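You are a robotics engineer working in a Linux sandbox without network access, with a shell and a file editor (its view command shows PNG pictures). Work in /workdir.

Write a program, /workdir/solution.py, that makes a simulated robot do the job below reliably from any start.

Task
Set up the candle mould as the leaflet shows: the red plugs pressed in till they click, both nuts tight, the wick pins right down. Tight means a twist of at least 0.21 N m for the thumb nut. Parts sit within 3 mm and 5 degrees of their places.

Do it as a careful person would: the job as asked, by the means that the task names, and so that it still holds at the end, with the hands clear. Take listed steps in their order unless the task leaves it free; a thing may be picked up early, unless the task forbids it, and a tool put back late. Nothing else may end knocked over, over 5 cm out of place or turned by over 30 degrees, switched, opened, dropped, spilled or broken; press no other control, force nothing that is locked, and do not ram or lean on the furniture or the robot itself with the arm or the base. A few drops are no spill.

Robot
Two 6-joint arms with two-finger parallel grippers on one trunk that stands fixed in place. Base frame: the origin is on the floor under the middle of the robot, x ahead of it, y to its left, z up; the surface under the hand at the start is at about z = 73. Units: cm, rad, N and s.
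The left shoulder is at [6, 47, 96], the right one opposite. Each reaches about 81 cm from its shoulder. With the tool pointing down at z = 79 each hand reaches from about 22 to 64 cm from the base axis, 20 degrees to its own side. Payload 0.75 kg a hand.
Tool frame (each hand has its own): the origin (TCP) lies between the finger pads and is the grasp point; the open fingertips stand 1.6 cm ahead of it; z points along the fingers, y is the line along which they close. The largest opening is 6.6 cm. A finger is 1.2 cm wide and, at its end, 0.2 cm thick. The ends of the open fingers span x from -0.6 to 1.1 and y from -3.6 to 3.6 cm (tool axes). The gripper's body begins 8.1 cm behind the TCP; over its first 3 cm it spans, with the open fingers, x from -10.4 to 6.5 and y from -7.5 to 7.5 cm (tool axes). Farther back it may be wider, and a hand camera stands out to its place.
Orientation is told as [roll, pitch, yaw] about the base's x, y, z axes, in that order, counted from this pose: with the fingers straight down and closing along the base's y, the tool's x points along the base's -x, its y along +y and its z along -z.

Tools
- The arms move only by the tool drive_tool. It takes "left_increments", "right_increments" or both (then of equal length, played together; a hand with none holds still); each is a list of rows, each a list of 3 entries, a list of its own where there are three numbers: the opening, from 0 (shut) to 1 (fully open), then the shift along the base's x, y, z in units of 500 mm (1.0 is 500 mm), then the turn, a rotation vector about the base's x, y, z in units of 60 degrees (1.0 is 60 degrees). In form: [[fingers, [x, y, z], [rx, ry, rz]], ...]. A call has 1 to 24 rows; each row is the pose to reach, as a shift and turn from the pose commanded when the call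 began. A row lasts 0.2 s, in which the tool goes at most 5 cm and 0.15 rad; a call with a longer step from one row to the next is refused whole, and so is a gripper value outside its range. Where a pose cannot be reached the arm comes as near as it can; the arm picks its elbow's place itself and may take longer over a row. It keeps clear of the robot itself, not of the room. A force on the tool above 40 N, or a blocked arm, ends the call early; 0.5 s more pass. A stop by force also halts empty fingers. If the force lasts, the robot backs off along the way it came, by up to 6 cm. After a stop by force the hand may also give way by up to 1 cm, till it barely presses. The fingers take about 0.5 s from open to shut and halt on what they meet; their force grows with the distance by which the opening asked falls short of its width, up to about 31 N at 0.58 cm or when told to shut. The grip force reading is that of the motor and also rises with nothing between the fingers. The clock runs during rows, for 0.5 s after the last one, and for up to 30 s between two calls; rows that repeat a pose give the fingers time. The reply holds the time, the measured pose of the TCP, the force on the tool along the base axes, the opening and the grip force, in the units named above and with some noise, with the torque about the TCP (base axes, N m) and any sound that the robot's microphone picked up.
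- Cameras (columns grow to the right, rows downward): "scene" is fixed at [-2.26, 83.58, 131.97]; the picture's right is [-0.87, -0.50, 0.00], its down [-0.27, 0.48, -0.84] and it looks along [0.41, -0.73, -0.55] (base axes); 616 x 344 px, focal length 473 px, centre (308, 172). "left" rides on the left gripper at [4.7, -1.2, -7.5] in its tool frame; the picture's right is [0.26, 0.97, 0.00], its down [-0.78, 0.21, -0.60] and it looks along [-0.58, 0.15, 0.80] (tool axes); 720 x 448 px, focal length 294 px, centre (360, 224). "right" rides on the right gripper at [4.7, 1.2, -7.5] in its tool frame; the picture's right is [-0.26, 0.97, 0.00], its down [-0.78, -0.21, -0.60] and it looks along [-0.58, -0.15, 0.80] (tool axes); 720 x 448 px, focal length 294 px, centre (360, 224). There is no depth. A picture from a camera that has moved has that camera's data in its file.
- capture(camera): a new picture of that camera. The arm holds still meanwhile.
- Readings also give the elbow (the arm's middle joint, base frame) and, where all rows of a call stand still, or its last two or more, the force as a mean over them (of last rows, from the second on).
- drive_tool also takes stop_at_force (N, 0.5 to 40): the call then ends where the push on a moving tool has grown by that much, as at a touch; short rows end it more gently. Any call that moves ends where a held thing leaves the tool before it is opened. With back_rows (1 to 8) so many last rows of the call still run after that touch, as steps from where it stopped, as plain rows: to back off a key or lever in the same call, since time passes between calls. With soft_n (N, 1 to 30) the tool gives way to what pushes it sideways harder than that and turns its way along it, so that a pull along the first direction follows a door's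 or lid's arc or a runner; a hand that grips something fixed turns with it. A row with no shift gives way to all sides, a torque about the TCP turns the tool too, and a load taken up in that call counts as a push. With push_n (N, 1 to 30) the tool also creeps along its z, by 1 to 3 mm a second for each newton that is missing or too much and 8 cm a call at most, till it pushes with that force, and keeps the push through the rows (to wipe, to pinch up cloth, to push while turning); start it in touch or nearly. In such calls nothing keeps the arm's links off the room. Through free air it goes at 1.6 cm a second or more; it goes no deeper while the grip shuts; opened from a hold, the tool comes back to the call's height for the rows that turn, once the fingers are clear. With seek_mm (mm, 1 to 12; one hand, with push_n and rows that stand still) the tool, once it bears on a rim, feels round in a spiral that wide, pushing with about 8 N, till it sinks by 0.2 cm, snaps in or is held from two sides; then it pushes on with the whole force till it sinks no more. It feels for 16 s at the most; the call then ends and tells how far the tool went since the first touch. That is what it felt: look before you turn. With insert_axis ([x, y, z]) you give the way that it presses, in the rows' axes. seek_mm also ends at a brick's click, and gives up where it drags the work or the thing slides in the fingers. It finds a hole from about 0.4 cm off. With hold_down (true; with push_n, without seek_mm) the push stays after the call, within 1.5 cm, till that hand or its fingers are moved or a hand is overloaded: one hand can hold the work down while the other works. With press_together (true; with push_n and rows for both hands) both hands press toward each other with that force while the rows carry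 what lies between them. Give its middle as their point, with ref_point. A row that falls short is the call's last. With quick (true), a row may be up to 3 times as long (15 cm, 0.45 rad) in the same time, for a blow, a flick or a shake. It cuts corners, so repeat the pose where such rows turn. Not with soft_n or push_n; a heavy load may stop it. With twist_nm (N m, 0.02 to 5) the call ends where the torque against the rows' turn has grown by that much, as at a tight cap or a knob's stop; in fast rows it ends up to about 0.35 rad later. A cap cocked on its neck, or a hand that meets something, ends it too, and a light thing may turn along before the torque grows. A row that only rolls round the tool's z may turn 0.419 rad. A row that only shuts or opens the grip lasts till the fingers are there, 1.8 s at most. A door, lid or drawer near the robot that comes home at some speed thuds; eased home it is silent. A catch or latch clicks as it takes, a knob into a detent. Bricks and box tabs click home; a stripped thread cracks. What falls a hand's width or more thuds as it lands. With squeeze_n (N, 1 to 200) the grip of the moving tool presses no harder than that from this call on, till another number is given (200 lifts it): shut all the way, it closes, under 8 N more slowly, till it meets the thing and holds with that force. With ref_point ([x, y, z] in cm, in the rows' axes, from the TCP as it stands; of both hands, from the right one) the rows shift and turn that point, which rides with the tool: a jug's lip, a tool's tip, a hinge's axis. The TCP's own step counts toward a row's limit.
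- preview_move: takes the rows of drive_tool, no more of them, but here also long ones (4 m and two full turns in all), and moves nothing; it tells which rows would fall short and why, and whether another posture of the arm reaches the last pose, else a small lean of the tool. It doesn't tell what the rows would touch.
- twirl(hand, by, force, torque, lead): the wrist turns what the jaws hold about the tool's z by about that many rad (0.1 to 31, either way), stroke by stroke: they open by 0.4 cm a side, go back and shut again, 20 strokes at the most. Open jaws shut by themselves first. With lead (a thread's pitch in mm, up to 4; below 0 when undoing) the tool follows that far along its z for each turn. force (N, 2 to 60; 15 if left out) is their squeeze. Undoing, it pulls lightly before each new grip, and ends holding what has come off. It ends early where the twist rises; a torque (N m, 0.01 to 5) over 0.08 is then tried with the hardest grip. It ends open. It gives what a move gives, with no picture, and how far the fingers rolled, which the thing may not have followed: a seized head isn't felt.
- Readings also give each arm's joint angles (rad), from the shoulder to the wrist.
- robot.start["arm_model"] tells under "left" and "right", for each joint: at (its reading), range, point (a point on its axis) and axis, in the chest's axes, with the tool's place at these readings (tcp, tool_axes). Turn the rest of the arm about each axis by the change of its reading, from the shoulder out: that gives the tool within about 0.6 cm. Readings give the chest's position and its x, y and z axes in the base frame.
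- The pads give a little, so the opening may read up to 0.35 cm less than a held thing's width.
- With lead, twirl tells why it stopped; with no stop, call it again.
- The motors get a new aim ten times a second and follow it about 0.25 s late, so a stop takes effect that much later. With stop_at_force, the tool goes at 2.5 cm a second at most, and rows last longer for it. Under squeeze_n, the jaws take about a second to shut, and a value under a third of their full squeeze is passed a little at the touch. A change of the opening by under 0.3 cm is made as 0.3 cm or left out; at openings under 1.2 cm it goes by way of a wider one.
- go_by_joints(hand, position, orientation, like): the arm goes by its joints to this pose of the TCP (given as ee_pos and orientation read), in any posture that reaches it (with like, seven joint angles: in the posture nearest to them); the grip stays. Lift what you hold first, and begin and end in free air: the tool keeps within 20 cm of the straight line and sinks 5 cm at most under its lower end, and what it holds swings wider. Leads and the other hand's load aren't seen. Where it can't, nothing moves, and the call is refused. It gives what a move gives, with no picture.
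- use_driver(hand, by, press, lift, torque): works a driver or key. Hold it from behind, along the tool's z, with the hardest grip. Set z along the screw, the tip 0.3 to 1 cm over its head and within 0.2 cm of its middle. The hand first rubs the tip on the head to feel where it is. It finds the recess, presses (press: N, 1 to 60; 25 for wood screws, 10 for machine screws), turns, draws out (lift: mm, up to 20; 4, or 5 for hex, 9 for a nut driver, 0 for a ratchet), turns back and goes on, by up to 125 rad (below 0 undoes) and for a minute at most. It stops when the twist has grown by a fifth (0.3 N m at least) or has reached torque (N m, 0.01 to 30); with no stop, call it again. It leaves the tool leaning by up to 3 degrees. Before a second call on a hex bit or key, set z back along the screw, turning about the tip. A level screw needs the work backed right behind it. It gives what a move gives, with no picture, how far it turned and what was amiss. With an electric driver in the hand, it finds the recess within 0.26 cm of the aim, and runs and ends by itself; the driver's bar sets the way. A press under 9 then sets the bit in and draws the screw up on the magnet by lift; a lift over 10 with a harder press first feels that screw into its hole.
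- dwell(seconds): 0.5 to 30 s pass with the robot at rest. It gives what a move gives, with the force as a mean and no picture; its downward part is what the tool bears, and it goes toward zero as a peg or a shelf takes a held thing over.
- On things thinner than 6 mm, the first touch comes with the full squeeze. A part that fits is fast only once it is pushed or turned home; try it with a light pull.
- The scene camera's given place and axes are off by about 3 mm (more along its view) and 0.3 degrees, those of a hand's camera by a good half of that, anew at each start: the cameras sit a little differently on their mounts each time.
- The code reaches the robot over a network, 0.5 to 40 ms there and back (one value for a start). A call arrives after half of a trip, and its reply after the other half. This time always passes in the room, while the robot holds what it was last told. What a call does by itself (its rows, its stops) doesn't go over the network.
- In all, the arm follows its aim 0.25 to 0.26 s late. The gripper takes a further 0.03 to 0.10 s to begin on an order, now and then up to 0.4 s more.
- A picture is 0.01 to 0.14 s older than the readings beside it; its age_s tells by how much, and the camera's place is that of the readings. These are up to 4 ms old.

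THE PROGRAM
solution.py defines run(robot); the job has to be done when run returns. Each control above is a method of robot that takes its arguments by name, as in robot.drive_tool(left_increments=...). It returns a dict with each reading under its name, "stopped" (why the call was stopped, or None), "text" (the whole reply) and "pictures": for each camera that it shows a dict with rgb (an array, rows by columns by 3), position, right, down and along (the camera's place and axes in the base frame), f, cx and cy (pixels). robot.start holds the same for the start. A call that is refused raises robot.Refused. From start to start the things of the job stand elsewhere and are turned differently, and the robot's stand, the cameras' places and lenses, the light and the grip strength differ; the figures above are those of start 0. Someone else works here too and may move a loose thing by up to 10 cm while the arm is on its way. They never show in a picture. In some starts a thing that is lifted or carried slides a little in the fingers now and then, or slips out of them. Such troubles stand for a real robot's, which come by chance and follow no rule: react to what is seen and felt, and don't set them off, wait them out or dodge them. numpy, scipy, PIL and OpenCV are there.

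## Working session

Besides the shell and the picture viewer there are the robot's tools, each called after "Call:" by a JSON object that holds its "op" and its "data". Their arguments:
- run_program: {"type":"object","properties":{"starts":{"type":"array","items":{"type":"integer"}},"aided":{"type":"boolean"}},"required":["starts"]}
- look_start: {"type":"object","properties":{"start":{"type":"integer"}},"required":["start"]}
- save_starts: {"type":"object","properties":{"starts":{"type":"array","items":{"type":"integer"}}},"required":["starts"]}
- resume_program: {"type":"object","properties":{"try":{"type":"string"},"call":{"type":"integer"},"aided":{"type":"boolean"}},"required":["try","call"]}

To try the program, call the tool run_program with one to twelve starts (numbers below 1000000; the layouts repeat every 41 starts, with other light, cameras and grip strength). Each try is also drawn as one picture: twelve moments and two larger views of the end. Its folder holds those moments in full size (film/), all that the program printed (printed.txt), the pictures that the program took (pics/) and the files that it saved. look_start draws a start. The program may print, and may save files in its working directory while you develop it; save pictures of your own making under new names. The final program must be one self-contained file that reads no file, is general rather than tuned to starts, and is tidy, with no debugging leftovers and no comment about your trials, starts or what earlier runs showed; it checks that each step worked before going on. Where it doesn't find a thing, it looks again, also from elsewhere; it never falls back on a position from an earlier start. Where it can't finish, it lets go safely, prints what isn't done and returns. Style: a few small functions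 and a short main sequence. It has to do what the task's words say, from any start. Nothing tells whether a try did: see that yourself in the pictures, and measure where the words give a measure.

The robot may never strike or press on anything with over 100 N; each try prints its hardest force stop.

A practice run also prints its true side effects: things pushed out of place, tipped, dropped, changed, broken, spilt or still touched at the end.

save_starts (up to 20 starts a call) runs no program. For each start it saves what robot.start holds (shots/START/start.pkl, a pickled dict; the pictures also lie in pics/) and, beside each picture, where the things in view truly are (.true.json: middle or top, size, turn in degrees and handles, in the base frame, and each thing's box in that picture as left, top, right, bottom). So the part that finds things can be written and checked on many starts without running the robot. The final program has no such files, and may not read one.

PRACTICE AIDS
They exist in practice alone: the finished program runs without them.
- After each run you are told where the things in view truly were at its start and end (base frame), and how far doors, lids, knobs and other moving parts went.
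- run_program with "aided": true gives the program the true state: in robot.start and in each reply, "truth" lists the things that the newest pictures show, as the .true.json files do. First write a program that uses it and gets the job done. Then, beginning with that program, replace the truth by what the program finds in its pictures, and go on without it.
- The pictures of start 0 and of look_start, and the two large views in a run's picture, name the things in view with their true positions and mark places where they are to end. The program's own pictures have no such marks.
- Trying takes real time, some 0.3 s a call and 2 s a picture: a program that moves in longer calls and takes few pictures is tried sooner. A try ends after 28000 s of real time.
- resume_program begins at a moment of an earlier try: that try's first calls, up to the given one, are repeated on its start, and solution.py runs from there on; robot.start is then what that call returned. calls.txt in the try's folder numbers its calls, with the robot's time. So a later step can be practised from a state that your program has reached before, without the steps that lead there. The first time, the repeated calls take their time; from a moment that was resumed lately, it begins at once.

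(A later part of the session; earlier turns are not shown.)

```bash
cd /workdir; cat src/a_geo.py src/b_see.py
```

```text
"""Sets up the candle mould: plugs, tubes, pan, bar, nuts and pins, in the leaflet's order.

Lengths are in cm, angles in rad, and poses are 4 x 4 matrices. The work frame has its origin
on the table under the middle of the mould's base, y along the base and z up. Each arm
calibrates itself from what its camera sees of the base, and all parts are found and measured
by fitting their outlines to the pictures.
"""
from dataclasses import dataclass
from itertools import chain, takewhile

import cv2
import numpy as np
from numpy.linalg import inv, norm
from scipy.ndimage import gaussian_filter1d, maximum_filter
from scipy.spatial import ConvexHull
from scipy.spatial.transform import Rotation

DEG = np.pi / 180
UP = np.array([0.0, 0.0, 1.0])
TABLE_HEIGHT = 73.0
RANDOM = np.random.default_rng(0)


class Trouble(Exception):
    """A step could not be done."""


# ---------------------------------------------------------------- poses

def pose(shift=(0, 0, 0), turn=(0, 0, 0)):
    T = np.eye(4)
    T[:3, :3] = cv2.Rodrigues(np.array(turn, float))[0]
    T[:3, 3] = shift
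    return T


def about(axis, angle):
    return pose(turn=np.eye(3)[axis] * angle)


def nudge(x):
    return pose(x[:3], x[3:])


def swing(T):
    """The rotation vector of a pose."""
    return Rotation.from_matrix(T[:3, :3]).as_rotvec()


def offset(T):
    """The shift and the rotation vector of a pose: the inverse of nudge."""
    return np.r_[T[:3, 3], swing(T)]


def apply(T, points):
    return np.asarray(points) @ T[:3, :3].T + T[:3, 3]


def heading(T):
    return np.arctan2(T[1, 0], T[0, 0])


def flat(x, y, z=0.0, yaw=0.0):
    return pose((x, y, z), UP * yaw)


def spread(*sigmas):
    return np.diag(np.square(np.concatenate([np.ravel(s) for s in sigmas])))


def carried(doubt, T):
    """A doubt about a pose, given in the axes of T, in the axes that T is given in."""
    R, lever = T[:3, :3], np.cross(np.eye(3), T[:3, 3])
    A = np.block([[R, lever @ R], [0 * R, R]])
    return A @ doubt @ A.T


DOWN = np.diag([-1.0, 1.0, -1.0, 1.0])


def pointing(yaw, tilt):
    """The tool's attitude with the fingers leaning from straight down toward the heading yaw."""
    return about(2, yaw) @ about(1, -tilt) @ DOWN


# ---------------------------------------------------------------- shapes

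ANY, DARK, BRIGHT = (0, 0, 0), (0.6, 0.6, 0.5), (-0.6, -0.6, -0.5)
RED, GREEN = (-0.4, 0.9, 0.3), (0.9, 0.1, 0.3)


def box(x, y, z):
    return np.array([(a, b, c) for a in x for b in y for c in z], float)


def drum(radius, z, y=0.0):
    a = np.arange(10) * np.pi / 5
    return np.array([(radius * np.cos(t), y + radius * np.sin(t), h) for t in a for h in z])


def faces(corners):
    """The planes that bound a convex solid, repeated to a fixed number."""
    planes = ConvexHull(corners).equations
    _, first = np.unique(planes.round(4), axis=0, return_index=True)
    return np.resize(planes[first], (16, 4))


def edge(points, along, outward, tone):
    """Rows of an outline: a point, its tangent, its outward direction and the tone inside."""
    return np.hstack(np.broadcast_arrays(points, along, outward, np.array(tone, float)))


def ring(radius, z, count, tone=ANY, y=0.0):
    a = (np.arange(count) + 0.5) * 2 * np.pi / count
    out = np.stack([np.cos(a), np.sin(a), 0 * a], 1)
    return edge(out * radius + (0, y, z), np.cross(UP, out), out, tone)


def line(a, b, count, outward, tone=ANY):
    a, b = np.array(a, float), np.array(b, float)
    steps = (np.arange(count)[:, None] + 0.5) / count
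    return edge(a + steps * (b - a), (b - a) / norm(b - a), outward, tone)


def oblong(x, y, z, count, tone=ANY):
    sides = [line((s * x, -y, z), (s * x, y, z), count, (s, 0, 0), tone) for s in (-1, 1)]
    ends = [line((-x, s * y, z), (x, s * y, z), 6, (0, s, 0), tone) for s in (-1, 1)]
    return np.vstack(sides + ends)


class Shape:
    """Convex solids, the sharp edges on them, and upright rods (y, radius, foot, top, tone)."""

    def __init__(self, solids, edges, rods=()):
        self.solids = solids
        self.faces = np.array([faces(s) for s in solids])
        self.edges = np.vstack(edges)
        self.rods = rods

    def outline(self, eye):
        rows = [self.edges]
        for y, radius, foot, top, tone in self.rods:
            toward = np.arctan2(eye[1] - y, eye[0])
            half = np.arccos(min(1.0, radius / np.hypot(eye[0], eye[1] - y)))
            for a in (toward - half, toward + half):
                out = np.array([np.cos(a), np.sin(a), 0])
                at = out * radius + (0, y, 0)
                rows.append(line(at + UP * foot, at + UP * top, 3 + int(top - foot), out, tone))
        return np.vstack(rows)

    def placed(self, T):
        return self.faces @ inv(T)


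HOLES = (-7.5, -2.5, 2.5, 7.5)
POSTS = (-11.8, 11.8)
POST_TOP = 15.2

BASE = Shape(
    [box((-3.75, 3.75), (-13.5, 13.5), (0, 2))] + [drum(0.4, (2, POST_TOP), y) for y in POSTS],
    [oblong(3.75, 13.5, 2, 24)] + [ring(1.25, 2, 14, DARK, y) for y in HOLES],
    [(y, 0.4, 2.3, POST_TOP - 0.2, ANY) for y in POSTS])
PLUG = Shape(
    [drum(1.2, (0, 0.8)), drum(2, (0.8, 1.43)), drum(1.45, (1.43, 2.35))],
    [ring(2, 1.43, 32), ring(2, 0.8, 32), ring(1.27, 2.35, 20)])
TUBE = Shape([drum(1.75, (0, 8.5))], [ring(1.53, 8.5, 32, DARK), ring(1.75, 8.5, 32), ring(1.75, 0, 24)],
             [(0, 1.75, 0.3, 8.2, ANY)])
PAN = Shape(
    [box((-2.6, 2.6), (-13.5, 13.5), (0, 0.33))]
    + [box((s * 2.45, s * 2.6), (-13.5, 13.5), (0, 1.4)) for s in (-1, 1)]
    + [box((-2.6, 2.6), (y - 0.08, y + 0.08), (0, 1.4)) for y in (-13.42, -10.4, 10.4, 13.42)],
    [oblong(2.6, 13.5, 1.4, 24)] + [ring(1.35, 0.33, 14, ANY, y) for y in HOLES]
    + [ring(0.5, 0.33, 10, ANY, y) for y in POSTS])
BAR = Shape(
    [box((-1, 1), (-13.5, 13.5), (0, 1.2))],
    [oblong(1, 13.5, 1.2, 24, DARK), oblong(1, 13.5, 0, 24, DARK)] + [ring(0.27, 1.2, 6, ANY, y) for y in HOLES]
    + [ring(0.48, 1.2, 10, ANY, y) for y in POSTS])
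NUT = Shape([drum(1.5, (0, 1.5))], [ring(1.5, 1.5, 32), ring(1.5, 0, 24), ring(0.38, 1.5, 12, DARK)],
            [(0, 1.5, 0.2, 1.3, ANY)])
PIN = Shape([drum(0.2, (0, 11.13)), drum(0.7, (11.13, 13))], [ring(0.6, 12.9, 12, GREEN), ring(0.7, 11.13, 12, GREEN)],
            [(0, 0.7, 11.3, 12.7, GREEN), (0, 0.2, 0.2, 10.9, ANY)])
BLOCK = Shape([box((-1.68, 1.68), (-6.9, 6.9), (0, 5.5))], [oblong(1.68, 6.9, 5.5, 12), oblong(1.68, 6.9, 0, 12, DARK)])
STAND = faces(box((-30, 18.2), (-100, 100), (0, 83)))[None]     # the robot's own, in its base frame
BOARD = np.array([(0, -21, 0.64), (0, 21, 0.64), (14.9, 21, 26.6), (14.9, -21, 26.6)])
LEAFLET = Shape([np.vstack([BOARD, box((0, 19), (-21, 21), (0,))])],
                [line(a, b, 24, a + b - 2 * BOARD.mean(0)) for a, b in zip(BOARD, np.roll(BOARD, 1, 0))])

TIP = np.array([0.5, 0.0, 1.52])
FINGER = [np.vstack([box((-0.03, 1.02), (-0.06, 0.3), (1.52,)), box((-2.3, 1.8), (0.4, 2.4), (-4.5,))]),
          np.vstack([box((-2.3, 3.2), (0.4, 3.9), (-4.6, -6)), box((-2.7, 2.7), (0.4, 3.9), (-8.1,))])]
BODY = [box((-2.7, 3.0), (-7.5, 7.5), (-8.1, -11.5)), box((-3.5, 3.5), (-3.5, 3.5), (-11, -22)),
        box((-10.4, 0), (-2.3, 2.3), (-9.5, -14.5))]
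FINGER_FACES = np.array([faces(corners) for corners in FINGER])
BODY_FACES = np.array([faces(corners) for corners in BODY])


def finger_poses(width):
    return [np.diag([1, s, 1, 1]) @ pose((0, width / 2, 0)) for s in (-1, 1)]


def hand_faces(width):
    return np.vstack([BODY_FACES] + [FINGER_FACES @ inv(T) for T in finger_poses(width)])


def fingertips(width):
    """The outline of the fingertips as the hand's own camera sees it."""
    edges = []
    for s, T in zip((-1, 1), finger_poses(width)):
        far, near, back, outer, heel = apply(T, [(-0.02, -0.06, 1.51), (1, -0.06, 1.5), (-0.73, 0.13, -0.5),
                                                 (0.91, 0.31, 1.5), (1.3, 1.05, -0.35)])
        edges += [line(far, near, 8, (0, -s, 1), DARK), line(far, back, 8, (-1, -s, 0), DARK),
                  line(outer, heel, 8, (1, s, 1), DARK)]
    return Shape(BODY, edges)


def skin(solids, spacing):
    """Points all over the surfaces of these solids."""
    points = []
    for corners in solids:
        for a, b, c in corners[ConvexHull(corners).simplices]:
            n = int(max(norm(a - b), norm(b - c), norm(c - a)) / spacing * 1.5) + 1
            points += [a + (i * (b - a) + j * (c - a)) / n for i in range(n + 1) for j in range(n + 1 - i)]
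    points = np.vstack([*solids, points])
    return points[np.unique(np.rint(points / spacing), axis=0, return_index=True)[1]]


def distances(points, solids):
    """For each solid, how far the nearest of the points stays outside it."""
    centre = (points.min(0) + points.max(0)) / 2
    gaps = (solids @ np.r_[centre, 1]).max(1) - norm(points - centre, axis=1).max()
    near = solids[gaps < 3].astype(np.float32)
    gaps[gaps < 3] = (near[..., :3] @ points.T.astype(np.float32) + near[..., 3:]).max(1).min(1)
    return gaps


def hidden(points, eye, solids, margin):
    """Which points lie behind or within one of the solids, grown by the margin."""
    at = solids[..., :3] @ points.T + solids[..., 3:] - margin
    rate = solids[..., :3] @ (eye - points).T
    with np.errstate(divide="ignore", invalid="ignore"):
        crossing = -at / rate
    enter = np.where(rate < 0, crossing, 0).max(1)
    leave = np.where(rate >= 0, crossing, 1).min(1)
    return (np.maximum(enter, 0) < np.minimum(leave, 1)).any(0)


# ---------------------------------------------------------------- seeing

class View:
    """A picture, the pose of its camera, the solids of the hand that stand in its way, and the arm's joint angles."""

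    def __init__(self, picture, camera, screens, joints=None):
        self.rgb = picture["rgb"]
        self.image = cv2.GaussianBlur(self.rgb.astype(np.float32) / 255, (0, 0), 0.7)
        self.focal = picture["f"]
        self.centre = np.array([picture["cx"], picture["cy"]]) - 0.5
        self.camera = camera
        self.screens = screens
        self.joints = joints

    def project(self, points):
        local = apply(inv(self.camera), points)
        return local[..., :2] / np.maximum(local[..., 2:], 1e-3) * self.focal + self.centre

    def sample(self, pixels):
        return cv2.remap(self.image, pixels.astype(np.float32), None, cv2.INTER_LINEAR,
                         borderMode=cv2.BORDER_REPLICATE)

    def shows(self, points, solids=()):
        """Which points are within the picture and clear of the robot and of these solids."""
        pixels = self.project(points)
        seen = ((pixels > 4) & (pixels < np.array(self.rgb.shape[1::-1]) - 5)).all(1)
        screens = np.vstack([self.screens @ inv(self.camera), *solids])
        seen[seen] = ~hidden(points[seen], self.camera[:3, 3], screens, 0.1)
        return seen


def probe(view, shape, T, solids, reach):
    """For each visible point of an outline: how its image moves across the edge with the pose,
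    and how strong an edge the picture has at each half pixel within reach of it."""
    eye = apply(inv(T), view.camera[:3, 3])
    rows = shape.outline(eye)
    rows = rows[~hidden(rows[:, :3], eye, shape.faces, -0.03)]
    rows = rows[view.shows(apply(T, rows[:, :3]), solids)]
    steps = np.arange(-2 * reach - 1, 2 * reach + 2) / 2
    if not len(rows):
        return np.zeros((0, 6)), np.zeros((0, len(steps) - 2))
    points, along, outward, tone = np.split(rows, 4, axis=1)
    pixels = view.project(apply(T, points))
    moves = np.stack([view.project(apply(T, points + 1e-4 * e)) - pixels for e in np.eye(3)], 2) / 1e-4
    tangent = np.einsum("nij,nj->ni", moves, along)
    tangent /= norm(tangent, axis=1, keepdims=True) + 1e-9
    normal = tangent[:, ::-1] * (1, -1)
    slope = np.einsum("ni,nij->nj", normal, moves)
    sign = np.sign((slope * outward).sum(1, keepdims=True))
    normal, slope = normal * sign, slope * sign
    across = pixels[:, None] + normal[:, None] * steps[:, None]
    colours = sum(view.sample(across + s * tangent[:, None]) for s in (-1, 0, 1)) / 3
    change = colours[:, 2:] - colours[:, :-2]
    strength = np.where(tone.any(1, keepdims=True), np.einsum("nkc,nc->nk", change, tone), norm(change, axis=2))
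    return np.hstack([slope, np.cross(points, slope)]), np.maximum(strength, 0)


def probe_all(views, *rest):
    return [np.vstack(block) for block in zip(*(probe(view, *rest) for view in views))]


def nearest_edges(strength, reach):
    """The distance in pixels to the likeliest edge of each profile, and how far to trust it."""
    left, mid, right = strength[:, :-2], strength[:, 1:-1], strength[:, 2:]
    steps = (np.arange(mid.shape[1]) - mid.shape[1] // 2) / 2
    peaks = mid * ((mid >= right) & (mid > left))
    best = np.argmax(np.sqrt(peaks) * np.exp(-0.7 * (steps / reach) ** 2), 1)
    a, b, c, peak = (v[np.arange(len(best)), best] for v in (left, mid, right, peaks))
    return steps[best] + 0.25 * np.clip((a - c) / (a - 2 * b + c - 1e-9), -2, 2), np.minimum(peak / 0.035, 1) ** 2


def search(views, shape, T, doubt, solids):
    """Narrows a wide doubt about a pose by trying random poses against the pictures' edges."""
    x, scatter = np.zeros(6), doubt
    for _ in range(6):
        slopes, _ = probe_all(views, shape, T @ nudge(x), solids, 1)
        width = np.sqrt(((slopes @ scatter) * slopes).sum(1).mean()) if len(slopes) else 0
        if width < 1.2:
            break
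        reach = int(min(3 * width + 2, 60))
        slopes, strength = probe_all(views, shape, T @ nudge(x), solids, reach)
        strength = gaussian_filter1d(strength / (strength + 0.04), width / 3, axis=1)
        tries = RANDOM.multivariate_normal(np.zeros(6), scatter, 2500, check_valid="ignore")
        tries[0] = 0
        cells = np.clip(np.rint(2 * (tries @ slopes.T + reach)), 0, 4 * reach).astype(int)
        score = strength[np.arange(len(slopes)), cells].mean(1)
        score -= 0.002 * (((x + tries) @ inv(doubt)) * (x + tries)).sum(1)
        elite = tries[np.argsort(-score)[:40]]
        x = x + elite[0]
        scatter = 0.7 * (elite - elite[0]).T @ (elite - elite[0]) / len(elite)
    return x


@dataclass
class Fit:
    pose: np.ndarray
    match: float            # the share of the visible outline that lies on edges of the pictures
    count: int              # how many points of the outline are visible
    weight: np.ndarray      # what the pictures alone tell about the pose: normal matrix ...
    pull: np.ndarray        # ... and right-hand side


def fit(views, shape, T, doubt, solids=()):
    """The pose near T (doubt: its covariance, in its own axes) at which the outline fits the views."""
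    x = search(views, shape, T, doubt, solids)
    for reach in (4, 3, 2, 2):
        slopes, strength = probe_all(views, shape, T @ nudge(x), solids, reach)
        gaps, trust = nearest_edges(strength, reach)
        step = np.zeros(6)
        for _ in range(4):
            weights = trust / (1 + ((gaps - slopes @ step) / (0.3 * reach)) ** 2)
            weight, pull = slopes.T @ (slopes * weights[:, None]), slopes.T @ (weights * gaps)
            step = np.linalg.solve(weight + inv(doubt), pull - inv(doubt) @ x)
        x = x + step
    match = (np.sqrt(trust) * (abs(gaps - slopes @ step) < 1)).sum() / max(len(gaps), 1)
    return Fit(T @ nudge(x), match, len(gaps), weight, pull - weight @ step)


CELL = 0.15


def edge_map(views, corner, size, z):
    """The edges of the views laid onto the plane at height z, as doubled directions, and averaged."""
    x, y = np.meshgrid(*(corner[k] + CELL * np.arange(int(size[k] / CELL)) for k in (0, 1)), indexing="ij")
    points = np.stack([x, y, np.full_like(x, z)], -1)
    total, cover = np.zeros(x.shape + (2,), np.float32), np.full(x.shape, 0.5, np.float32)
    for view in views:
        rough = points[::6, ::6]
        seen = view.shows(rough.reshape(-1, 3)).reshape(rough.shape[:2]).astype(np.uint8)
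        if not seen.any():
            continue
        seen = cv2.resize(cv2.erode(seen, None), None, fx=6, fy=6, interpolation=cv2.INTER_NEAREST)
        seen = seen[:len(x), :x.shape[1]]
        image = view.sample(view.project(points))
        gx, gy = cv2.Sobel(image, -1, 0, 1), cv2.Sobel(image, -1, 1, 0)
        doubled = np.dstack([(gx * gx - gy * gy).sum(2), 2 * (gx * gy).sum(2)])
        total += doubled * (seen / (np.hypot(*doubled.transpose(2, 0, 1)) + 0.15))[..., None]
        cover += seen
    return total / cover[..., None]


def candidates(views, shape, z, corner, size, yaws, count, blur=1.0):
    """Scores and poses at which the shape's edges near height z best match the views, best first."""
    edges = cv2.GaussianBlur(edge_map(views, corner, size, z), (0, 0), blur)
    rows = shape.edges[abs(shape.edges[:, 2] - z) < 1.15]
    half = int(norm(rows[:, :2], axis=1).max() / CELL) + 2
    scores = []
    for yaw in yaws:
        cells = np.rint(apply(about(2, yaw), rows[:, :3])[:, :2] / CELL).astype(int) + half
        angle = 2 * (np.arctan2(rows[:, 7], rows[:, 6]) + yaw)
        stencil = np.zeros((2, 2 * half + 1, 2 * half + 1), np.float32)
        np.add.at(stencil, (slice(None), *cells.T), [np.cos(angle), np.sin(angle)])
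        scores.append(sum(cv2.filter2D(edges[..., k], -1, stencil[k], borderType=cv2.BORDER_CONSTANT) for k in (0, 1)))
    best, turn = np.max(scores, 0) / len(rows), np.argmax(scores, 0)
    peaks = sorted(zip(*np.nonzero((best == maximum_filter(best, 15)) & (best > 0.02))), key=lambda p: -best[p])
    return [(best[p], flat(*(corner + CELL * np.array(p)), 0, yaws[turn[p]])) for p in peaks[:count]]
```

```bash
cd /workdir; cat src/c_arm.py src/d_bench.py
```

```text
# ---------------------------------------------------------------- arms

UPPER_ARM = np.array([5.955, 0.0, 30.0])
FOREARM, HAND = 30.0, 19.98
LIMITS = np.array([(-3, 3), (-1.75, 1.2), (0.36, 3), (-3, 3), (0.18, 2.16), (-3, 3)])
RESERVE = np.array([0.1, 0.07, 0.2, 0.1, 0.08, 0.1])       # what a plan leaves of them


def links(q):
    """The poses of the elbow, the wrist and the tool, from the shoulder."""
    elbow = about(2, q[0]) @ about(1, q[1]) @ pose(UPPER_ARM, (0, q[2], 0))
    wrist = elbow @ pose(UP * FOREARM, UP * q[3]) @ about(1, q[4])
    return elbow, wrist, wrist @ pose(UP * HAND, UP * q[5])


def joints_for(tool):
    """The joint angles for a tool pose given from the shoulder; the elbow straightens if it is too far."""
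    wrist = tool[:3, 3] - HAND * tool[:3, 2]
    upper, kink = norm(UPPER_ARM), np.arctan2(UPPER_ARM[0], UPPER_ARM[2])
    bend = np.arccos(np.clip((wrist @ wrist - upper ** 2 - FOREARM ** 2) / (2 * upper * FOREARM), -1, 1))
    waist = np.arctan2(wrist[1], wrist[0])
    lean = np.arctan2(np.hypot(*wrist[:2]), wrist[2]) - np.arctan2(FOREARM * np.sin(bend), upper + FOREARM * np.cos(bend))
    M = (about(2, waist) @ about(1, lean + bend)).T @ tool
    return np.array([waist, lean - kink, bend + kink, np.arctan2(M[1, 2], M[0, 2]),
                     np.arccos(np.clip(M[2, 2], -1, 1)), np.arctan2(M[2, 1], -M[2, 0])])


FINGER_SKIN = np.vstack([skin(FINGER[:1], 0.55), skin(FINGER[1:], 0.9)])
BODY_SKIN = skin(BODY + [box((2, 6.5), (-2.1, 2.1), (-7.3, -9.5))], 1.3)
FOREARM_BOX = box((-3, 3), (-3, 3), (-3, FOREARM + 3))
FOREARM_FACES, FOREARM_SKIN = faces(FOREARM_BOX)[None], skin([FOREARM_BOX], 3)
FULL_WIDTH = 6.6
HAND_SKIN = np.vstack([BODY_SKIN[::3]] + [apply(T, FINGER_SKIN[::3]) for T in finger_poses(FULL_WIDTH)])
STIFFNESS = np.array([90, 210, 280, 50, 85, 35])    # N m / rad
SLACK = np.array([0.010, 0.0, 0.012, 0.008, 0.010, 0.008])     # a joint's move that surely breaks its friction


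def allowed(q, reserve=0):
    """Whether the joints are within their limits and the hand is clear of the robot's stand."""
    if (q < LIMITS[:, 0] + reserve * RESERVE).any() or (q > LIMITS[:, 1] - reserve * RESERVE).any():
        return False
    x, _, z = apply(links(q)[2], HAND_SKIN).T - 0.5 * reserve
    return not ((x < 12) & (z < -13)).any()


def jacobian(q, point):
    """How a point of the tool moves, and how the tool turns, with each joint."""
    here = links(q)[2] @ pose(point)
    moved = [links(q + 1e-5 * e)[2] @ pose(point) for e in np.eye(6)]
    return np.transpose([np.r_[(T - here)[:3, 3], swing(T @ inv(here))] for T in moved]) / 1e-5


def lag(q, way):
    """How far each joint stays behind its aim when it comes from this side: by weight and by friction."""
    lever = jacobian(q, (0, 0, -10))[2]
    weight = lever * (0, 0.5, 0.3, 1.1, 0.5, 0) + (0, 4.2, 0, 0, 0, 0)
    friction = np.array([4.5, 0.24 * abs(lever[1]), 7, 2, 2.5, 4])
    return (weight + friction * way) / 1000


def read_pose(reply, side):
    roll, pitch, yaw = reply[side + "_orientation"]
    return pose(reply[side + "_ee_pos"], UP * yaw) @ about(1, pitch) @ about(0, roll) @ DOWN


def camera_pose(picture):
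    u, _, vt = np.linalg.svd(np.transpose([picture["right"], picture["down"], picture["along"]]))
    T = pose(picture["position"])
    T[:3, :3] = u @ vt
    return T


class Geometry:
    """Where an arm's tool truly is, in the work frame, for the joint angles that it reads.

    The unknown errors are the joints' zeros, the pose of the shoulder and that of the tool."""
    PRIOR = spread([2.2 * DEG] * 6, [4, 4, 0.6], [0.3 * DEG, 0.3 * DEG, 5 * DEG], [0.3] * 3, [0.3 * DEG] * 3)
    JITTER = spread([0.03] * 3, [0.07 * DEG] * 3)

    def __init__(self, shoulder):
        self.shoulder = shoulder
        self.errors = np.zeros(18)
        self.doubt = self.PRIOR
        self.sightings = []

    def root(self):
        return self.shoulder @ nudge(self.errors[6:12])

    def tool(self, q, errors=None):
        e = self.errors if errors is None else errors
        return self.shoulder @ nudge(e[6:12]) @ links(q + e[:6])[2] @ nudge(e[12:])

    def joints(self, tool, reserve=0):
        """The readings that put the tool there, or None where the arm doesn't reach."""
        q = joints_for(inv(self.root()) @ tool @ inv(nudge(self.errors[12:]))) - self.errors[:6]
        return q if allowed(q, reserve) else None

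    def sensitivity(self, q):
        """How the errors move the tool, as shifts and turns about the work frame's origin."""
        back = inv(self.tool(q))
        return np.transpose([offset(self.tool(q, self.errors + 1e-3 * e) @ back) / 1e-3 for e in np.eye(18)])

    def learn(self, q, seen, found):
        """Takes in a fit of the base, by which the tool stood at the pose seen for these readings."""
        damp = inv(np.eye(6) + found.weight @ self.JITTER)
        self.sightings.append((q, seen, self.sensitivity(q), damp @ found.weight, damp @ found.pull))
        self.solve()

    def solve(self):
        for _ in range(3):
            normal, rest = inv(self.PRIOR), -inv(self.PRIOR) @ self.errors
            for q, seen, slopes, weight, pull in self.sightings:
                miss = offset(self.tool(q) @ inv(seen))
                trust = 1 / (1 + miss @ weight @ miss / 40)
                normal = normal + trust * slopes.T @ weight @ slopes
                rest = rest - trust * slopes.T @ (weight @ miss + pull)
            self.doubt = inv(normal)
            self.errors = self.errors + self.doubt @ rest


class Stopped(Trouble):
    """The robot ended a move early."""


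class Arm:
    """One arm with its camera. Its joints are soft and stick, so each is aimed past where it is to go."""

    def __init__(self, robot, side):
        start = robot.start
        self.robot, self.side = robot, side
        self.mount = pose(np.round(np.add(start["chest position"], start["arm_model"][side]["point"][1]), 1))
        self.sign = np.sign(self.mount[1, 3])
        self.rest = joints_for(pose((23, -4 * self.sign, 8)) @ pointing(-0.2 * self.sign, 0))
        self.geometry = Geometry(pose(-UP * TABLE_HEIGHT) @ self.mount)
        self.lens = inv(read_pose(start, side)) @ camera_pose(start["pictures"][side])
        self.way = np.zeros(6)          # the side from which each joint came last
        self.trim = np.zeros(6)         # what its aim needs here beyond the usual lag
        self.opening = FULL_WIDTH
        self.held, self.hold, self.grip = None, None, None
        self.heard = ""
        self.read(start)
        self.goal, self.aim = self.q, self.q + lag(self.q, 0)

    def read(self, reply):
        self.reply = reply
        self.q = joints_for(inv(self.mount) @ read_pose(reply, self.side))
        self.width = reply[self.side + "_grip_width"]

    def tool(self):
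        return self.geometry.tool(self.q)

    def restart(self):
        """Gives the arm an absolute aim where it stands, so that all later shifts count from a known pose."""
        T = self.mount @ links(self.q + lag(self.q, 0))[2]
        M = T @ DOWN
        angles = np.round([np.arctan2(M[2, 1], M[2, 2]), -np.arcsin(M[2, 0]), heading(M)], 3).tolist()
        told = {self.side + "_ee_pos": T[:3, 3].round(2).tolist(), self.side + "_orientation": angles}
        try:
            self.read(self.robot.go_by_joints(hand=self.side, position=told[self.side + "_ee_pos"], orientation=angles,
                                              like=self.reply[self.side + "_joint angles"]))
            self.goal, self.aim = self.q, joints_for(inv(self.mount) @ read_pose(told, self.side))
        except self.robot.Refused:
            self.goal = self.aim = self.q

    def send(self, aims, **options):
        """Plays these joint aims, one a row."""
        rows = [self.aim]
        for aim in aims:
            step = offset(inv(links(rows[-1])[2]) @ links(aim)[2])
            count = int(max(norm(step[:3]) / 4.5, norm(step[3:]) / 0.14)) + 1
            rows += list(np.linspace(rows[-1], aim, count + 1)[1:])
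        for first in range(1, len(rows), 22):
            start, increments = links(self.aim)[2], []
            for self.aim in rows[first:first + 22]:
                T = links(self.aim)[2]
                increments.append([self.opening / FULL_WIDTH, ((T - start)[:3, 3] / 50).tolist(),
                                   (swing(T @ inv(start)) / (60 * DEG)).tolist()])
            self.read(self.robot.drive_tool(**{self.side + "_increments": increments}, **options))
            self.heard += self.reply["text"].partition("heard:")[2].split("\n")[0]
            if self.reply["stopped"] or "out of reach" in self.reply["text"]:
                print("    STOP", [l for l in self.reply["text"].split("\n") if not l.startswith(("left_", "right_", "time", "chest"))])  #D
                why = self.reply["stopped"] or f"out of the {self.side} arm's reach"
                self.restart()
                raise Stopped(why)

    def follow(self, path, pace=3.5, **options):
        """Goes through these joint angles at up to pace cm a row, easing in and out."""
        path = np.array([self.goal, *path])
        steps = np.diff(path, axis=0)
        marks = np.r_[0, np.cumsum(np.maximum(norm(steps[:, :3], axis=1) * 45, norm(steps[:, 3:], axis=1) * 28) + 1e-6)]
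        count = int(marks[-1] / pace) + 2
        speeds = np.minimum(np.minimum(np.arange(count) + 1, count - np.arange(count) - 0.3), 2)
        aims = []
        for mark in marks[-1] * np.cumsum(speeds) / speeds.sum():
            leg = steps[min(np.searchsorted(marks, mark), len(steps)) - 1]
            self.way = np.where(abs(leg) > 0.001, np.sign(leg), self.way * 0.5)
            self.goal = np.array([np.interp(mark, marks, joint) for joint in path.T])
            aims.append(self.goal + lag(self.goal, self.way) + self.trim)
        self.send(aims + aims[-1:], **options)

    def glide(self, *poses, pace=1.5, **options):
        """Takes the tool along straight lines through these poses."""
        legs = [self.line(a, b) for a, b in zip([self.geometry.tool(self.goal), *poses], poses)]
        if None in legs:
            raise Trouble(f"out of the {self.side} arm's reach")
        self.follow(sum(legs, []), pace, **options)

    def settle(self, T, points, tolerance):
        """Comes down onto a pose, and again with a better aim, till these points of the tool are in place."""
        self.glide(pose(UP * 0.7) @ T)
        above, goal = self.goal, self.geometry.joints(T)
        if goal is None:
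            raise Trouble(f"out of the {self.side} arm's reach")
        run_up = goal + np.where(above < goal, -1, 1) * np.maximum(abs(above - goal), SLACK)
        log = []  #D
        for attempt in range(1, 7):
            self.follow([run_up, goal], 0.3)
            miss = norm((apply(self.tool(), points) - apply(T, points)) * (1, 1, 0.5), axis=1).max()
            log.append(round(float(miss) * 10, 1))  #D
            if miss < tolerance * (0.9 + 0.1 * attempt) or attempt == 6:
                break
            self.trim += (self.goal - self.q) / (attempt + 0.4)
        print("       settle", log)  #D

    def press(self, point, force):
        """Stays where it was sent, but bears down at a point of the tool with this force."""
        load = -force * jacobian(self.goal, point)[2] / 100 / STIFFNESS
        aim = self.goal + lag(self.goal, self.way) + self.trim + load
        self.send(list(np.linspace(self.aim, aim, 3 + int(force / 5))[1:]) + [aim])

    def open(self, width):
        self.opening = min(width, FULL_WIDTH)
        self.send([self.aim])

    def close(self, force):
        self.opening = 0
        self.send([self.aim], squeeze_n=force)

    def look(self):
        picture = self.robot.capture(camera=self.side)["pictures"][self.side]
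        return View(picture, self.tool() @ self.lens, hand_faces(self.width) @ self.lens, self.q)

    def solids(self):
        """The hand and the forearm where they stand."""
        forearm = self.geometry.root() @ links(self.q + self.geometry.errors[:6])[0]
        return np.vstack([hand_faces(self.width) @ inv(self.tool()), FOREARM_FACES @ inv(forearm)])

    def gaps(self, q, solids, width=None, load=True):
        """How far the arm at these angles, with what it holds, stays from each solid."""
        tool = self.geometry.tool(q)
        forearm = self.geometry.root() @ links(q + self.geometry.errors[:6])[0]
        fingers = np.vstack([apply(tool @ T, FINGER_SKIN) for T in finger_poses(self.width if width is None else width)])
        gaps = [distances(fingers, solids), distances(apply(tool, BODY_SKIN), solids) - 0.6,
                distances(apply(forearm, FOREARM_SKIN), solids) - 2]
        if self.held and load:
            gaps.append(distances(apply(tool @ self.grip, self.held.kind.skin), solids))
        return np.min(gaps, 0)

    def line(self, start, end):
        """Joint angles that take the tool straight from one pose to another, or None."""
        move = offset(inv(start) @ end)
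        count = int(max(norm(move[:3]) / 1.5, norm(move[3:]) / 0.08)) + 1
        path = [self.geometry.joints(start @ nudge(move * k / count)) for k in range(1, count + 1)]
        return None if any(q is None for q in path) else path

    def raised(self, T, height):
        """The tool's pose lifted to this height, and drawn toward the shoulder as far as that needs."""
        back = (self.geometry.root() - T)[:3, 3] * (1, 1, 0)
        for share in np.arange(0, 0.4, 0.03):
            via = pose(UP * max(0, height - T[2, 3]) + back * share) @ T
            if self.geometry.joints(via, 0.7) is not None:
                return via
        return T

    def route(self, goal, solids, lowest):
        """The lowest way to these joint angles that keeps well clear: up, across and down. Or None."""
        ends = self.tool(), self.geometry.tool(goal)
        floors = [min(self.gaps(q, solids).min() - 0.25, 0.8) for q in (self.q, goal)]
        best, best_gap = None, 0.3
        for height in np.arange(lowest, 40, 4):
            legs = [self.line(T, self.raised(T, height)) if height > T[2, 3] else [q]
                    for T, q in zip(ends, (self.q, goal))]
            if None in legs:
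                continue
            a, b = legs[0][-1], legs[1][-1]
            across = np.linspace(a, b, int(norm(b - a) / 0.04) + 2)
            gap = min(self.gaps(q, solids).min() if allowed(q) else 0 for q in across)
            if gap > best_gap and all(self.gaps(q, solids).min() > floor for leg, floor in zip(legs, floors) for q in leg):
                best, best_gap = legs[0] + legs[1][::-1] + [goal], gap
                if gap > 1.6:
                    break
        return best


# ---------------------------------------------------------------- the bench

@dataclass(frozen=True)
class Grip:
    """Where the fingertips go on a part, their heading on it, how far they open, and how awkward that is."""
    point: tuple
    span: float
    yaw: float = 0.0
    cost: float = 0.0


def along(shifts, span):
    """Grips across a long part, so far off its middle."""
    return [Grip((0, -shift, 0.25), span, np.pi / 2, 0.015 * shift ** 2) for shift in shifts]


@dataclass(eq=False)
class Kind:
    """A kind of part: how it looks, how it is held, and where it goes. Heights are of its foot."""
    name: str
    shape: Shape
    level: float            # the height of its clearest edges
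    tint: object            # a test of its colour, and
    patch: tuple            # the point of it that is tested
    width: float            # between the fingers
    grips: list
    squeeze: float          # how hard they hold it
    spots: tuple            # its places along the mould
    mouth: float            # where it first meets its place
    seat: float             # where it ends
    push: float             # the force that seats it
    care: float             # how near it has to be aimed
    long: bool = False

    def __post_init__(self):
        self.skin = skin(self.shape.solids, 0.7)


PLUGS = Kind("plug", PLUG, 1.43, lambda r, g, b: g < 0.62 * r, (0, 0.9, 2.1),
             2.9, [Grip((0, 0, 1.5), 3.6)], 14, HOLES, 2.0, 1.2, 22, 0.1)
TUBES = Kind("tube", TUBE, 8.5, lambda r, g, b: r < 0.7, (0, 0, 8.5),
             3.5, [Grip((0, 0, 6.2), 4.4)], 30, HOLES, 3.6, 2.63, 5, 0.11)
PANS = Kind("pan", PAN, 1.4, lambda r, g, b: b > 0.65 * r, (0, 0, 0.33),
            5.2, along((0, 2.5, 5), 6.2) + [Grip((0, y, 0.55), 4.2, 0, 1.5) for y in (-11.9, 11.9)],
            30, (0,), POST_TOP, 11.13, 3, 0.09, True)
BARS = Kind("bar", BAR, 1.2, lambda r, g, b: g < 0.7, (0, 0, 1.2),
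            2.0, along((0, 2.5, 5, 8, 11), 3.0), 30, (0,), POST_TOP, 12.53, 3, 0.07, True)
NUTS = Kind("nut", NUT, 1.5, lambda r, g, b: g > 0.62 * r, (0, 0.9, 1.5),
            2.9, [Grip((0, 0, 0.3), 4.0)], 20, POSTS, POST_TOP, 14.43, 4, 0.09)
PINS = Kind("pin", PIN, 13.3, lambda r, g, b: g > 1.15 * r, (0, 0, 12.7),
            1.4, [Grip((0, 0, 11.5), 2.4)], 30, HOLES, 13.73, 2.6, 5, 0.07)
KINDS = PLUGS, TUBES, PANS, BARS, NUTS, PINS


@dataclass(eq=False)
class Part:
    kind: Kind
    pose: np.ndarray
    home: bool = False          # seated in its place
    waiting: bool = False       # set down on its way there


def on_mould(T):
    return T[2, 3] > 0.9


def standing(kind, shift):
    """The doubt about the pose of a part that stands upright at a known height."""
    return spread([shift, shift, 0.05], [0.7 * DEG if kind is PINS else 0.1 * DEG] * 2, shift / 8 if kind.long else 0.01)


def looks_like(kind, T, views, solids):
    patch = apply(T, [kind.patch])
    colours = [v.sample(v.project(patch)[None])[0, 0] for v in views if v.shows(patch, solids)[0]]
    return not colours or kind.tint(*np.median(colours, 0))


AREA = np.array([-32.0, -58.0]), (62, 106)
TABLE = faces(box((-80, 80), (-120, 120), (-5, 0)))[None]
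UNEXPLORED = np.array([faces(box((-80, 80), (-120, 120), (0, 15.5))),
                       faces(np.vstack([box((10, 50), (-120, 120), (0,)), box((23, 50), (-120, 120), (28,))]))])
GAZE = np.array([-0.25, 0.0, 0.97])
# Where the left camera looks first: x, y on the table, and the hand's heading and tilt in degrees.
SURVEY = np.array([(0, 2, -40, 15), (0, 4, -75, 25), (0, 10, -100, 0), (7, 6, -55, 5), (-2, 0, -15, 20), (-15, 2, -15, -10),
                   (-15, 24, -15, -10), (-2, 26, -95, -5), (-2, 24, -15, 5), (12, 24, -15, 15), (-6, 38, -15, 0)])


def mirror(arm):
    return 1, arm.sign, arm.sign, 1


class Bench:
    """The two arms and all that they know of the things on the table."""

    def __init__(self, robot):
        self.robot = robot
        self.arms = [Arm(robot, "left"), Arm(robot, "right")]
        self.fixtures = UNEXPLORED
        self.parts = []

    def other(self, arm):
        return self.arms[arm is self.arms[0]]

    def solids(self, *skip):
        loose = [p.kind.shape.placed(p.pose) for p in self.parts if p not in skip and not any(p is a.held for a in self.arms)]
        return np.vstack([self.fixtures, *loose])

    def obstacles(self, arm, *skip):
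        return np.vstack([TABLE, self.solids(*skip), self.other(arm).solids() - (0, 0, 0, 2.5)])

    def travel(self, arm, goal):
        path = None if goal is None else arm.route(goal, self.obstacles(arm), 4 if arm.held else 13)
        if path is None:
            raise Trouble(f"the {arm.side} arm has no clear way")
        arm.trim[:] = 0
        arm.follow(path)

    def park(self, arm):
        if abs(arm.q - arm.rest).max() > 0.05:
            self.travel(arm, arm.rest)

    def viewpoints(self, arm, target, yaw, tilt, distance):
        """Free joint angles from which the camera sees a point, the nearest to the wished ones first."""
        solids = self.obstacles(arm)
        changes = [(y, t, d) for y in (0, -15, 15, -30, 30) for t in (0, -10, 10, 20, 30, 40) for d in (0, -4, 4, 9, 15)]
        for y, t, d in sorted(changes, key=lambda c: norm(np.divide(c, (15, 10, 5)))):
            T = pointing(yaw + y * DEG, tilt + t * DEG)
            T[:3, 3] = target - apply(T, arm.lens[:3, 3] + (distance + d) * GAZE)
            q = arm.geometry.joints(T, 1)
            if q is not None and arm.gaps(q, solids).min() > 1.8:
                yield q

    def look(self, arm):
        """A new view, its camera set right by the base where that shows."""
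        view, geometry = arm.look(), arm.geometry
        slopes = geometry.sensitivity(arm.q)
        others = [self.other(arm).solids()] + [p.kind.shape.placed(p.pose) for p in self.parts]
        found = fit([view], BASE, np.eye(4), 2 * (slopes @ geometry.doubt @ slopes.T + geometry.JITTER), others)
        if found.match > 0.6 and found.count > 25:
            view.camera = inv(found.pose) @ view.camera
            geometry.learn(arm.q, view.camera @ inv(arm.lens), found)
        view.found = found
        return view

    def tour(self, arm, stops):
        """Views of these stops, as far as the arm gets there."""
        views = []
        for x, y, yaw, tilt in stops:
            q = next(self.viewpoints(arm, np.array([x, y, 0]), yaw * DEG, tilt * DEG, 35), None)
            if q is not None and arm.route(q, self.obstacles(arm), 13):
                self.travel(arm, q)
                arm.opening = FULL_WIDTH
                if arm.width < FULL_WIDTH - 0.5:
                    arm.open(FULL_WIDTH)
                views.append(self.look(arm))
        return views

    def find_base(self, arm):
        """Looks for the base and makes it the origin of this arm's work frame."""
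        side, views = arm.sign, []
        for x, y, tilt in ((31, 8, 27), (27, 10, 12), (36, 12, 33), (31, 18, 22), (30, 2, 22)):
            arm.follow([joints_for(inv(arm.mount) @ pose((x, y * side, TABLE_HEIGHT + 27)) @ pointing(-0.26 * side, tilt * DEG))])
            view = arm.look()
            views.append(View(dict(rgb=view.rgb, f=view.focal, cx=view.centre[0] + 0.5, cy=view.centre[1] + 0.5), arm.lens, TABLE[:0]))
            tips = fit(views, fingertips(arm.width), np.eye(4), spread([0.2, 0.2, 0.25], [0.05 * DEG] * 3))
            arm.lens = inv(tips.pose) @ arm.lens
            view.camera, view.screens = arm.tool() @ arm.lens, hand_faces(arm.width) @ arm.lens
            corner = arm.geometry.shoulder[:2, 3] - arm.mount[:2, 3] + (22, -35)
            wide = spread([1.5, 1.5, 2], [3 * DEG] * 3)
            starts = candidates([view], BASE, 2, corner, (50, 70), np.arange(-18, 19, 3) * DEG, 12, 2.5)
            fits = [fit([view], BASE, T, wide) for _, T in starts]
            best = max(fits, key=lambda f: f.match * f.count / (f.count + 30))
            fits += [fit([view], BASE, best.pose @ pose((0, y, 0)), wide / 4) for y in (-5, 0, 5)]
            best = max(fits, key=lambda f: f.match * f.count / (f.count + 30))
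            print(arm.side, "tips", offset(tips.pose)[:3].round(2), round(tips.match, 2), "base", offset(best.pose).round(2), round(best.match, 2), best.count)  #D
            if best.match > 0.83 and best.count > 100:
                view.camera = inv(best.pose) @ view.camera
                for each in self.arms:
                    if not each.geometry.sightings:
                        each.geometry.shoulder = inv(flat(*best.pose[:2, 3], 0, heading(best.pose))) @ each.geometry.shoulder
                arm.geometry.learn(arm.q, view.camera @ inv(arm.lens), best)
                return view
        raise Trouble("the mould's base was not found")

    def survey(self):
        """Calibrates both arms and returns their views of the whole table."""
        for arm in self.arms:
            arm.restart()
            arm.follow([arm.rest])
        views = []
        for arm in self.arms:
            taken = [self.find_base(arm)] + self.tour(arm, SURVEY * mirror(arm))
            self.park(arm)
            for view in taken:
                view.camera = arm.geometry.tool(view.joints) @ arm.lens
            views += taken
        return views

    def find_fixtures(self, views):
        """Finds the leaflet and the pins' block; the space behind the mould stays barred if the leaflet isn't found."""
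        wide = spread([1.5, 2.5, 0.1], [0.2 * DEG, 0.5 * DEG, 2 * DEG])
        leaflet = max((fit(views[::2], LEAFLET, flat(12, y), wide) for y in range(-16, 17, 4)), key=lambda f: f.match)
        blocks = [fit(views, BLOCK, T, standing(BARS, 0.3), [BASE.faces])
                  for _, T in candidates(views, BLOCK, 5.5, *AREA, np.arange(0, 180, 5) * DEG, 6)]
        block = max(blocks, key=lambda f: f.match)
        print("leaflet", offset(leaflet.pose).round(2), round(leaflet.match, 2), "block", offset(block.pose).round(2), round(block.match, 2))  #D
        robot = np.mean([arm.geometry.root() @ inv(arm.mount) for arm in self.arms], 0)
        self.fixtures = np.vstack([BASE.faces, STAND @ inv(robot), BLOCK.placed(block.pose),
                                   LEAFLET.placed(leaflet.pose) if leaflet.match > 0.7 else UNEXPLORED[1:]])

    def detect(self, kind, views, count):
        """Up to so many parts of this kind that stand on the table and aren't known yet, the surest first."""
        yaws = np.arange(0, 180, 2) * DEG if kind.long else [0]
        solids, found = [self.solids()], []
        for _, T in candidates(views, kind.shape, kind.level, *AREA, yaws, 30 if kind is PINS else count + 8):
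            T = pose(UP * 0.5 * (kind is PINS)) @ T
            if looks_like(kind, T, views, solids):
                found.append(fit(views, kind.shape, T, standing(kind, 0.2), solids))
        parts = []
        for f in sorted(found, key=lambda f: -f.match * f.count / (f.count + 20)):
            taken = [p.pose for p in self.parts + parts if p.kind is kind]
            if f.match > 0.5 and len(parts) < count and all(norm((T - f.pose)[:2, 3]) > kind.width for T in taken):
                parts.append(Part(kind, f.pose))
                print("  found", kind.name, f.pose[:2, 3].round(2), round(f.match, 2), f.count)  #D
        return parts

    def explore(self):
        views = self.survey()
        self.find_fixtures(views)
        for kind in KINDS:
            self.parts += self.detect(kind, views, len(kind.spots))
        self.free_table = ConvexHull([p.pose[:2, 3] for p in self.parts]).equations

    def missing(self, kind):
        return len(kind.spots) - sum(p.kind is kind for p in self.parts)

    def review(self, views):
        """Forgets the loose parts that are gone from their places, and takes in those that are missing."""
        for part in [p for p in self.parts if not on_mould(p.pose)]:
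            found = fit(views, part.kind.shape, part.pose, standing(part.kind, 0.1), [self.solids(part)])
            if found.count > 60 and found.match < 0.35:
                print("  gone", part.kind.name, part.pose[:2, 3].round(1), round(found.match, 2), found.count)  #D
                self.parts.remove(part)
        for kind in filter(self.missing, KINDS):
            self.parts += self.detect(kind, views, self.missing(kind))
        return not any(map(self.missing, KINDS))

    def search(self, near):
        """Looks for missing parts from several sides, first around a point and then all over the table."""
        views = []
        for arm in sorted(self.arms, key=lambda a: norm(a.geometry.root()[:2, 3] - near[:2])):
            outward = np.arctan2(*(near - arm.geometry.root()[:3, 3])[1::-1])
            self.park(self.other(arm))
            views += self.tour(arm, [(*near[:2], outward / DEG + turn, 0) for turn in (-50, 0, 50)])
            if self.review(views):
                return
        for arm in self.arms:
            self.park(self.other(arm))
            views += self.tour(arm, SURVEY * mirror(arm))
        self.review(views)
```

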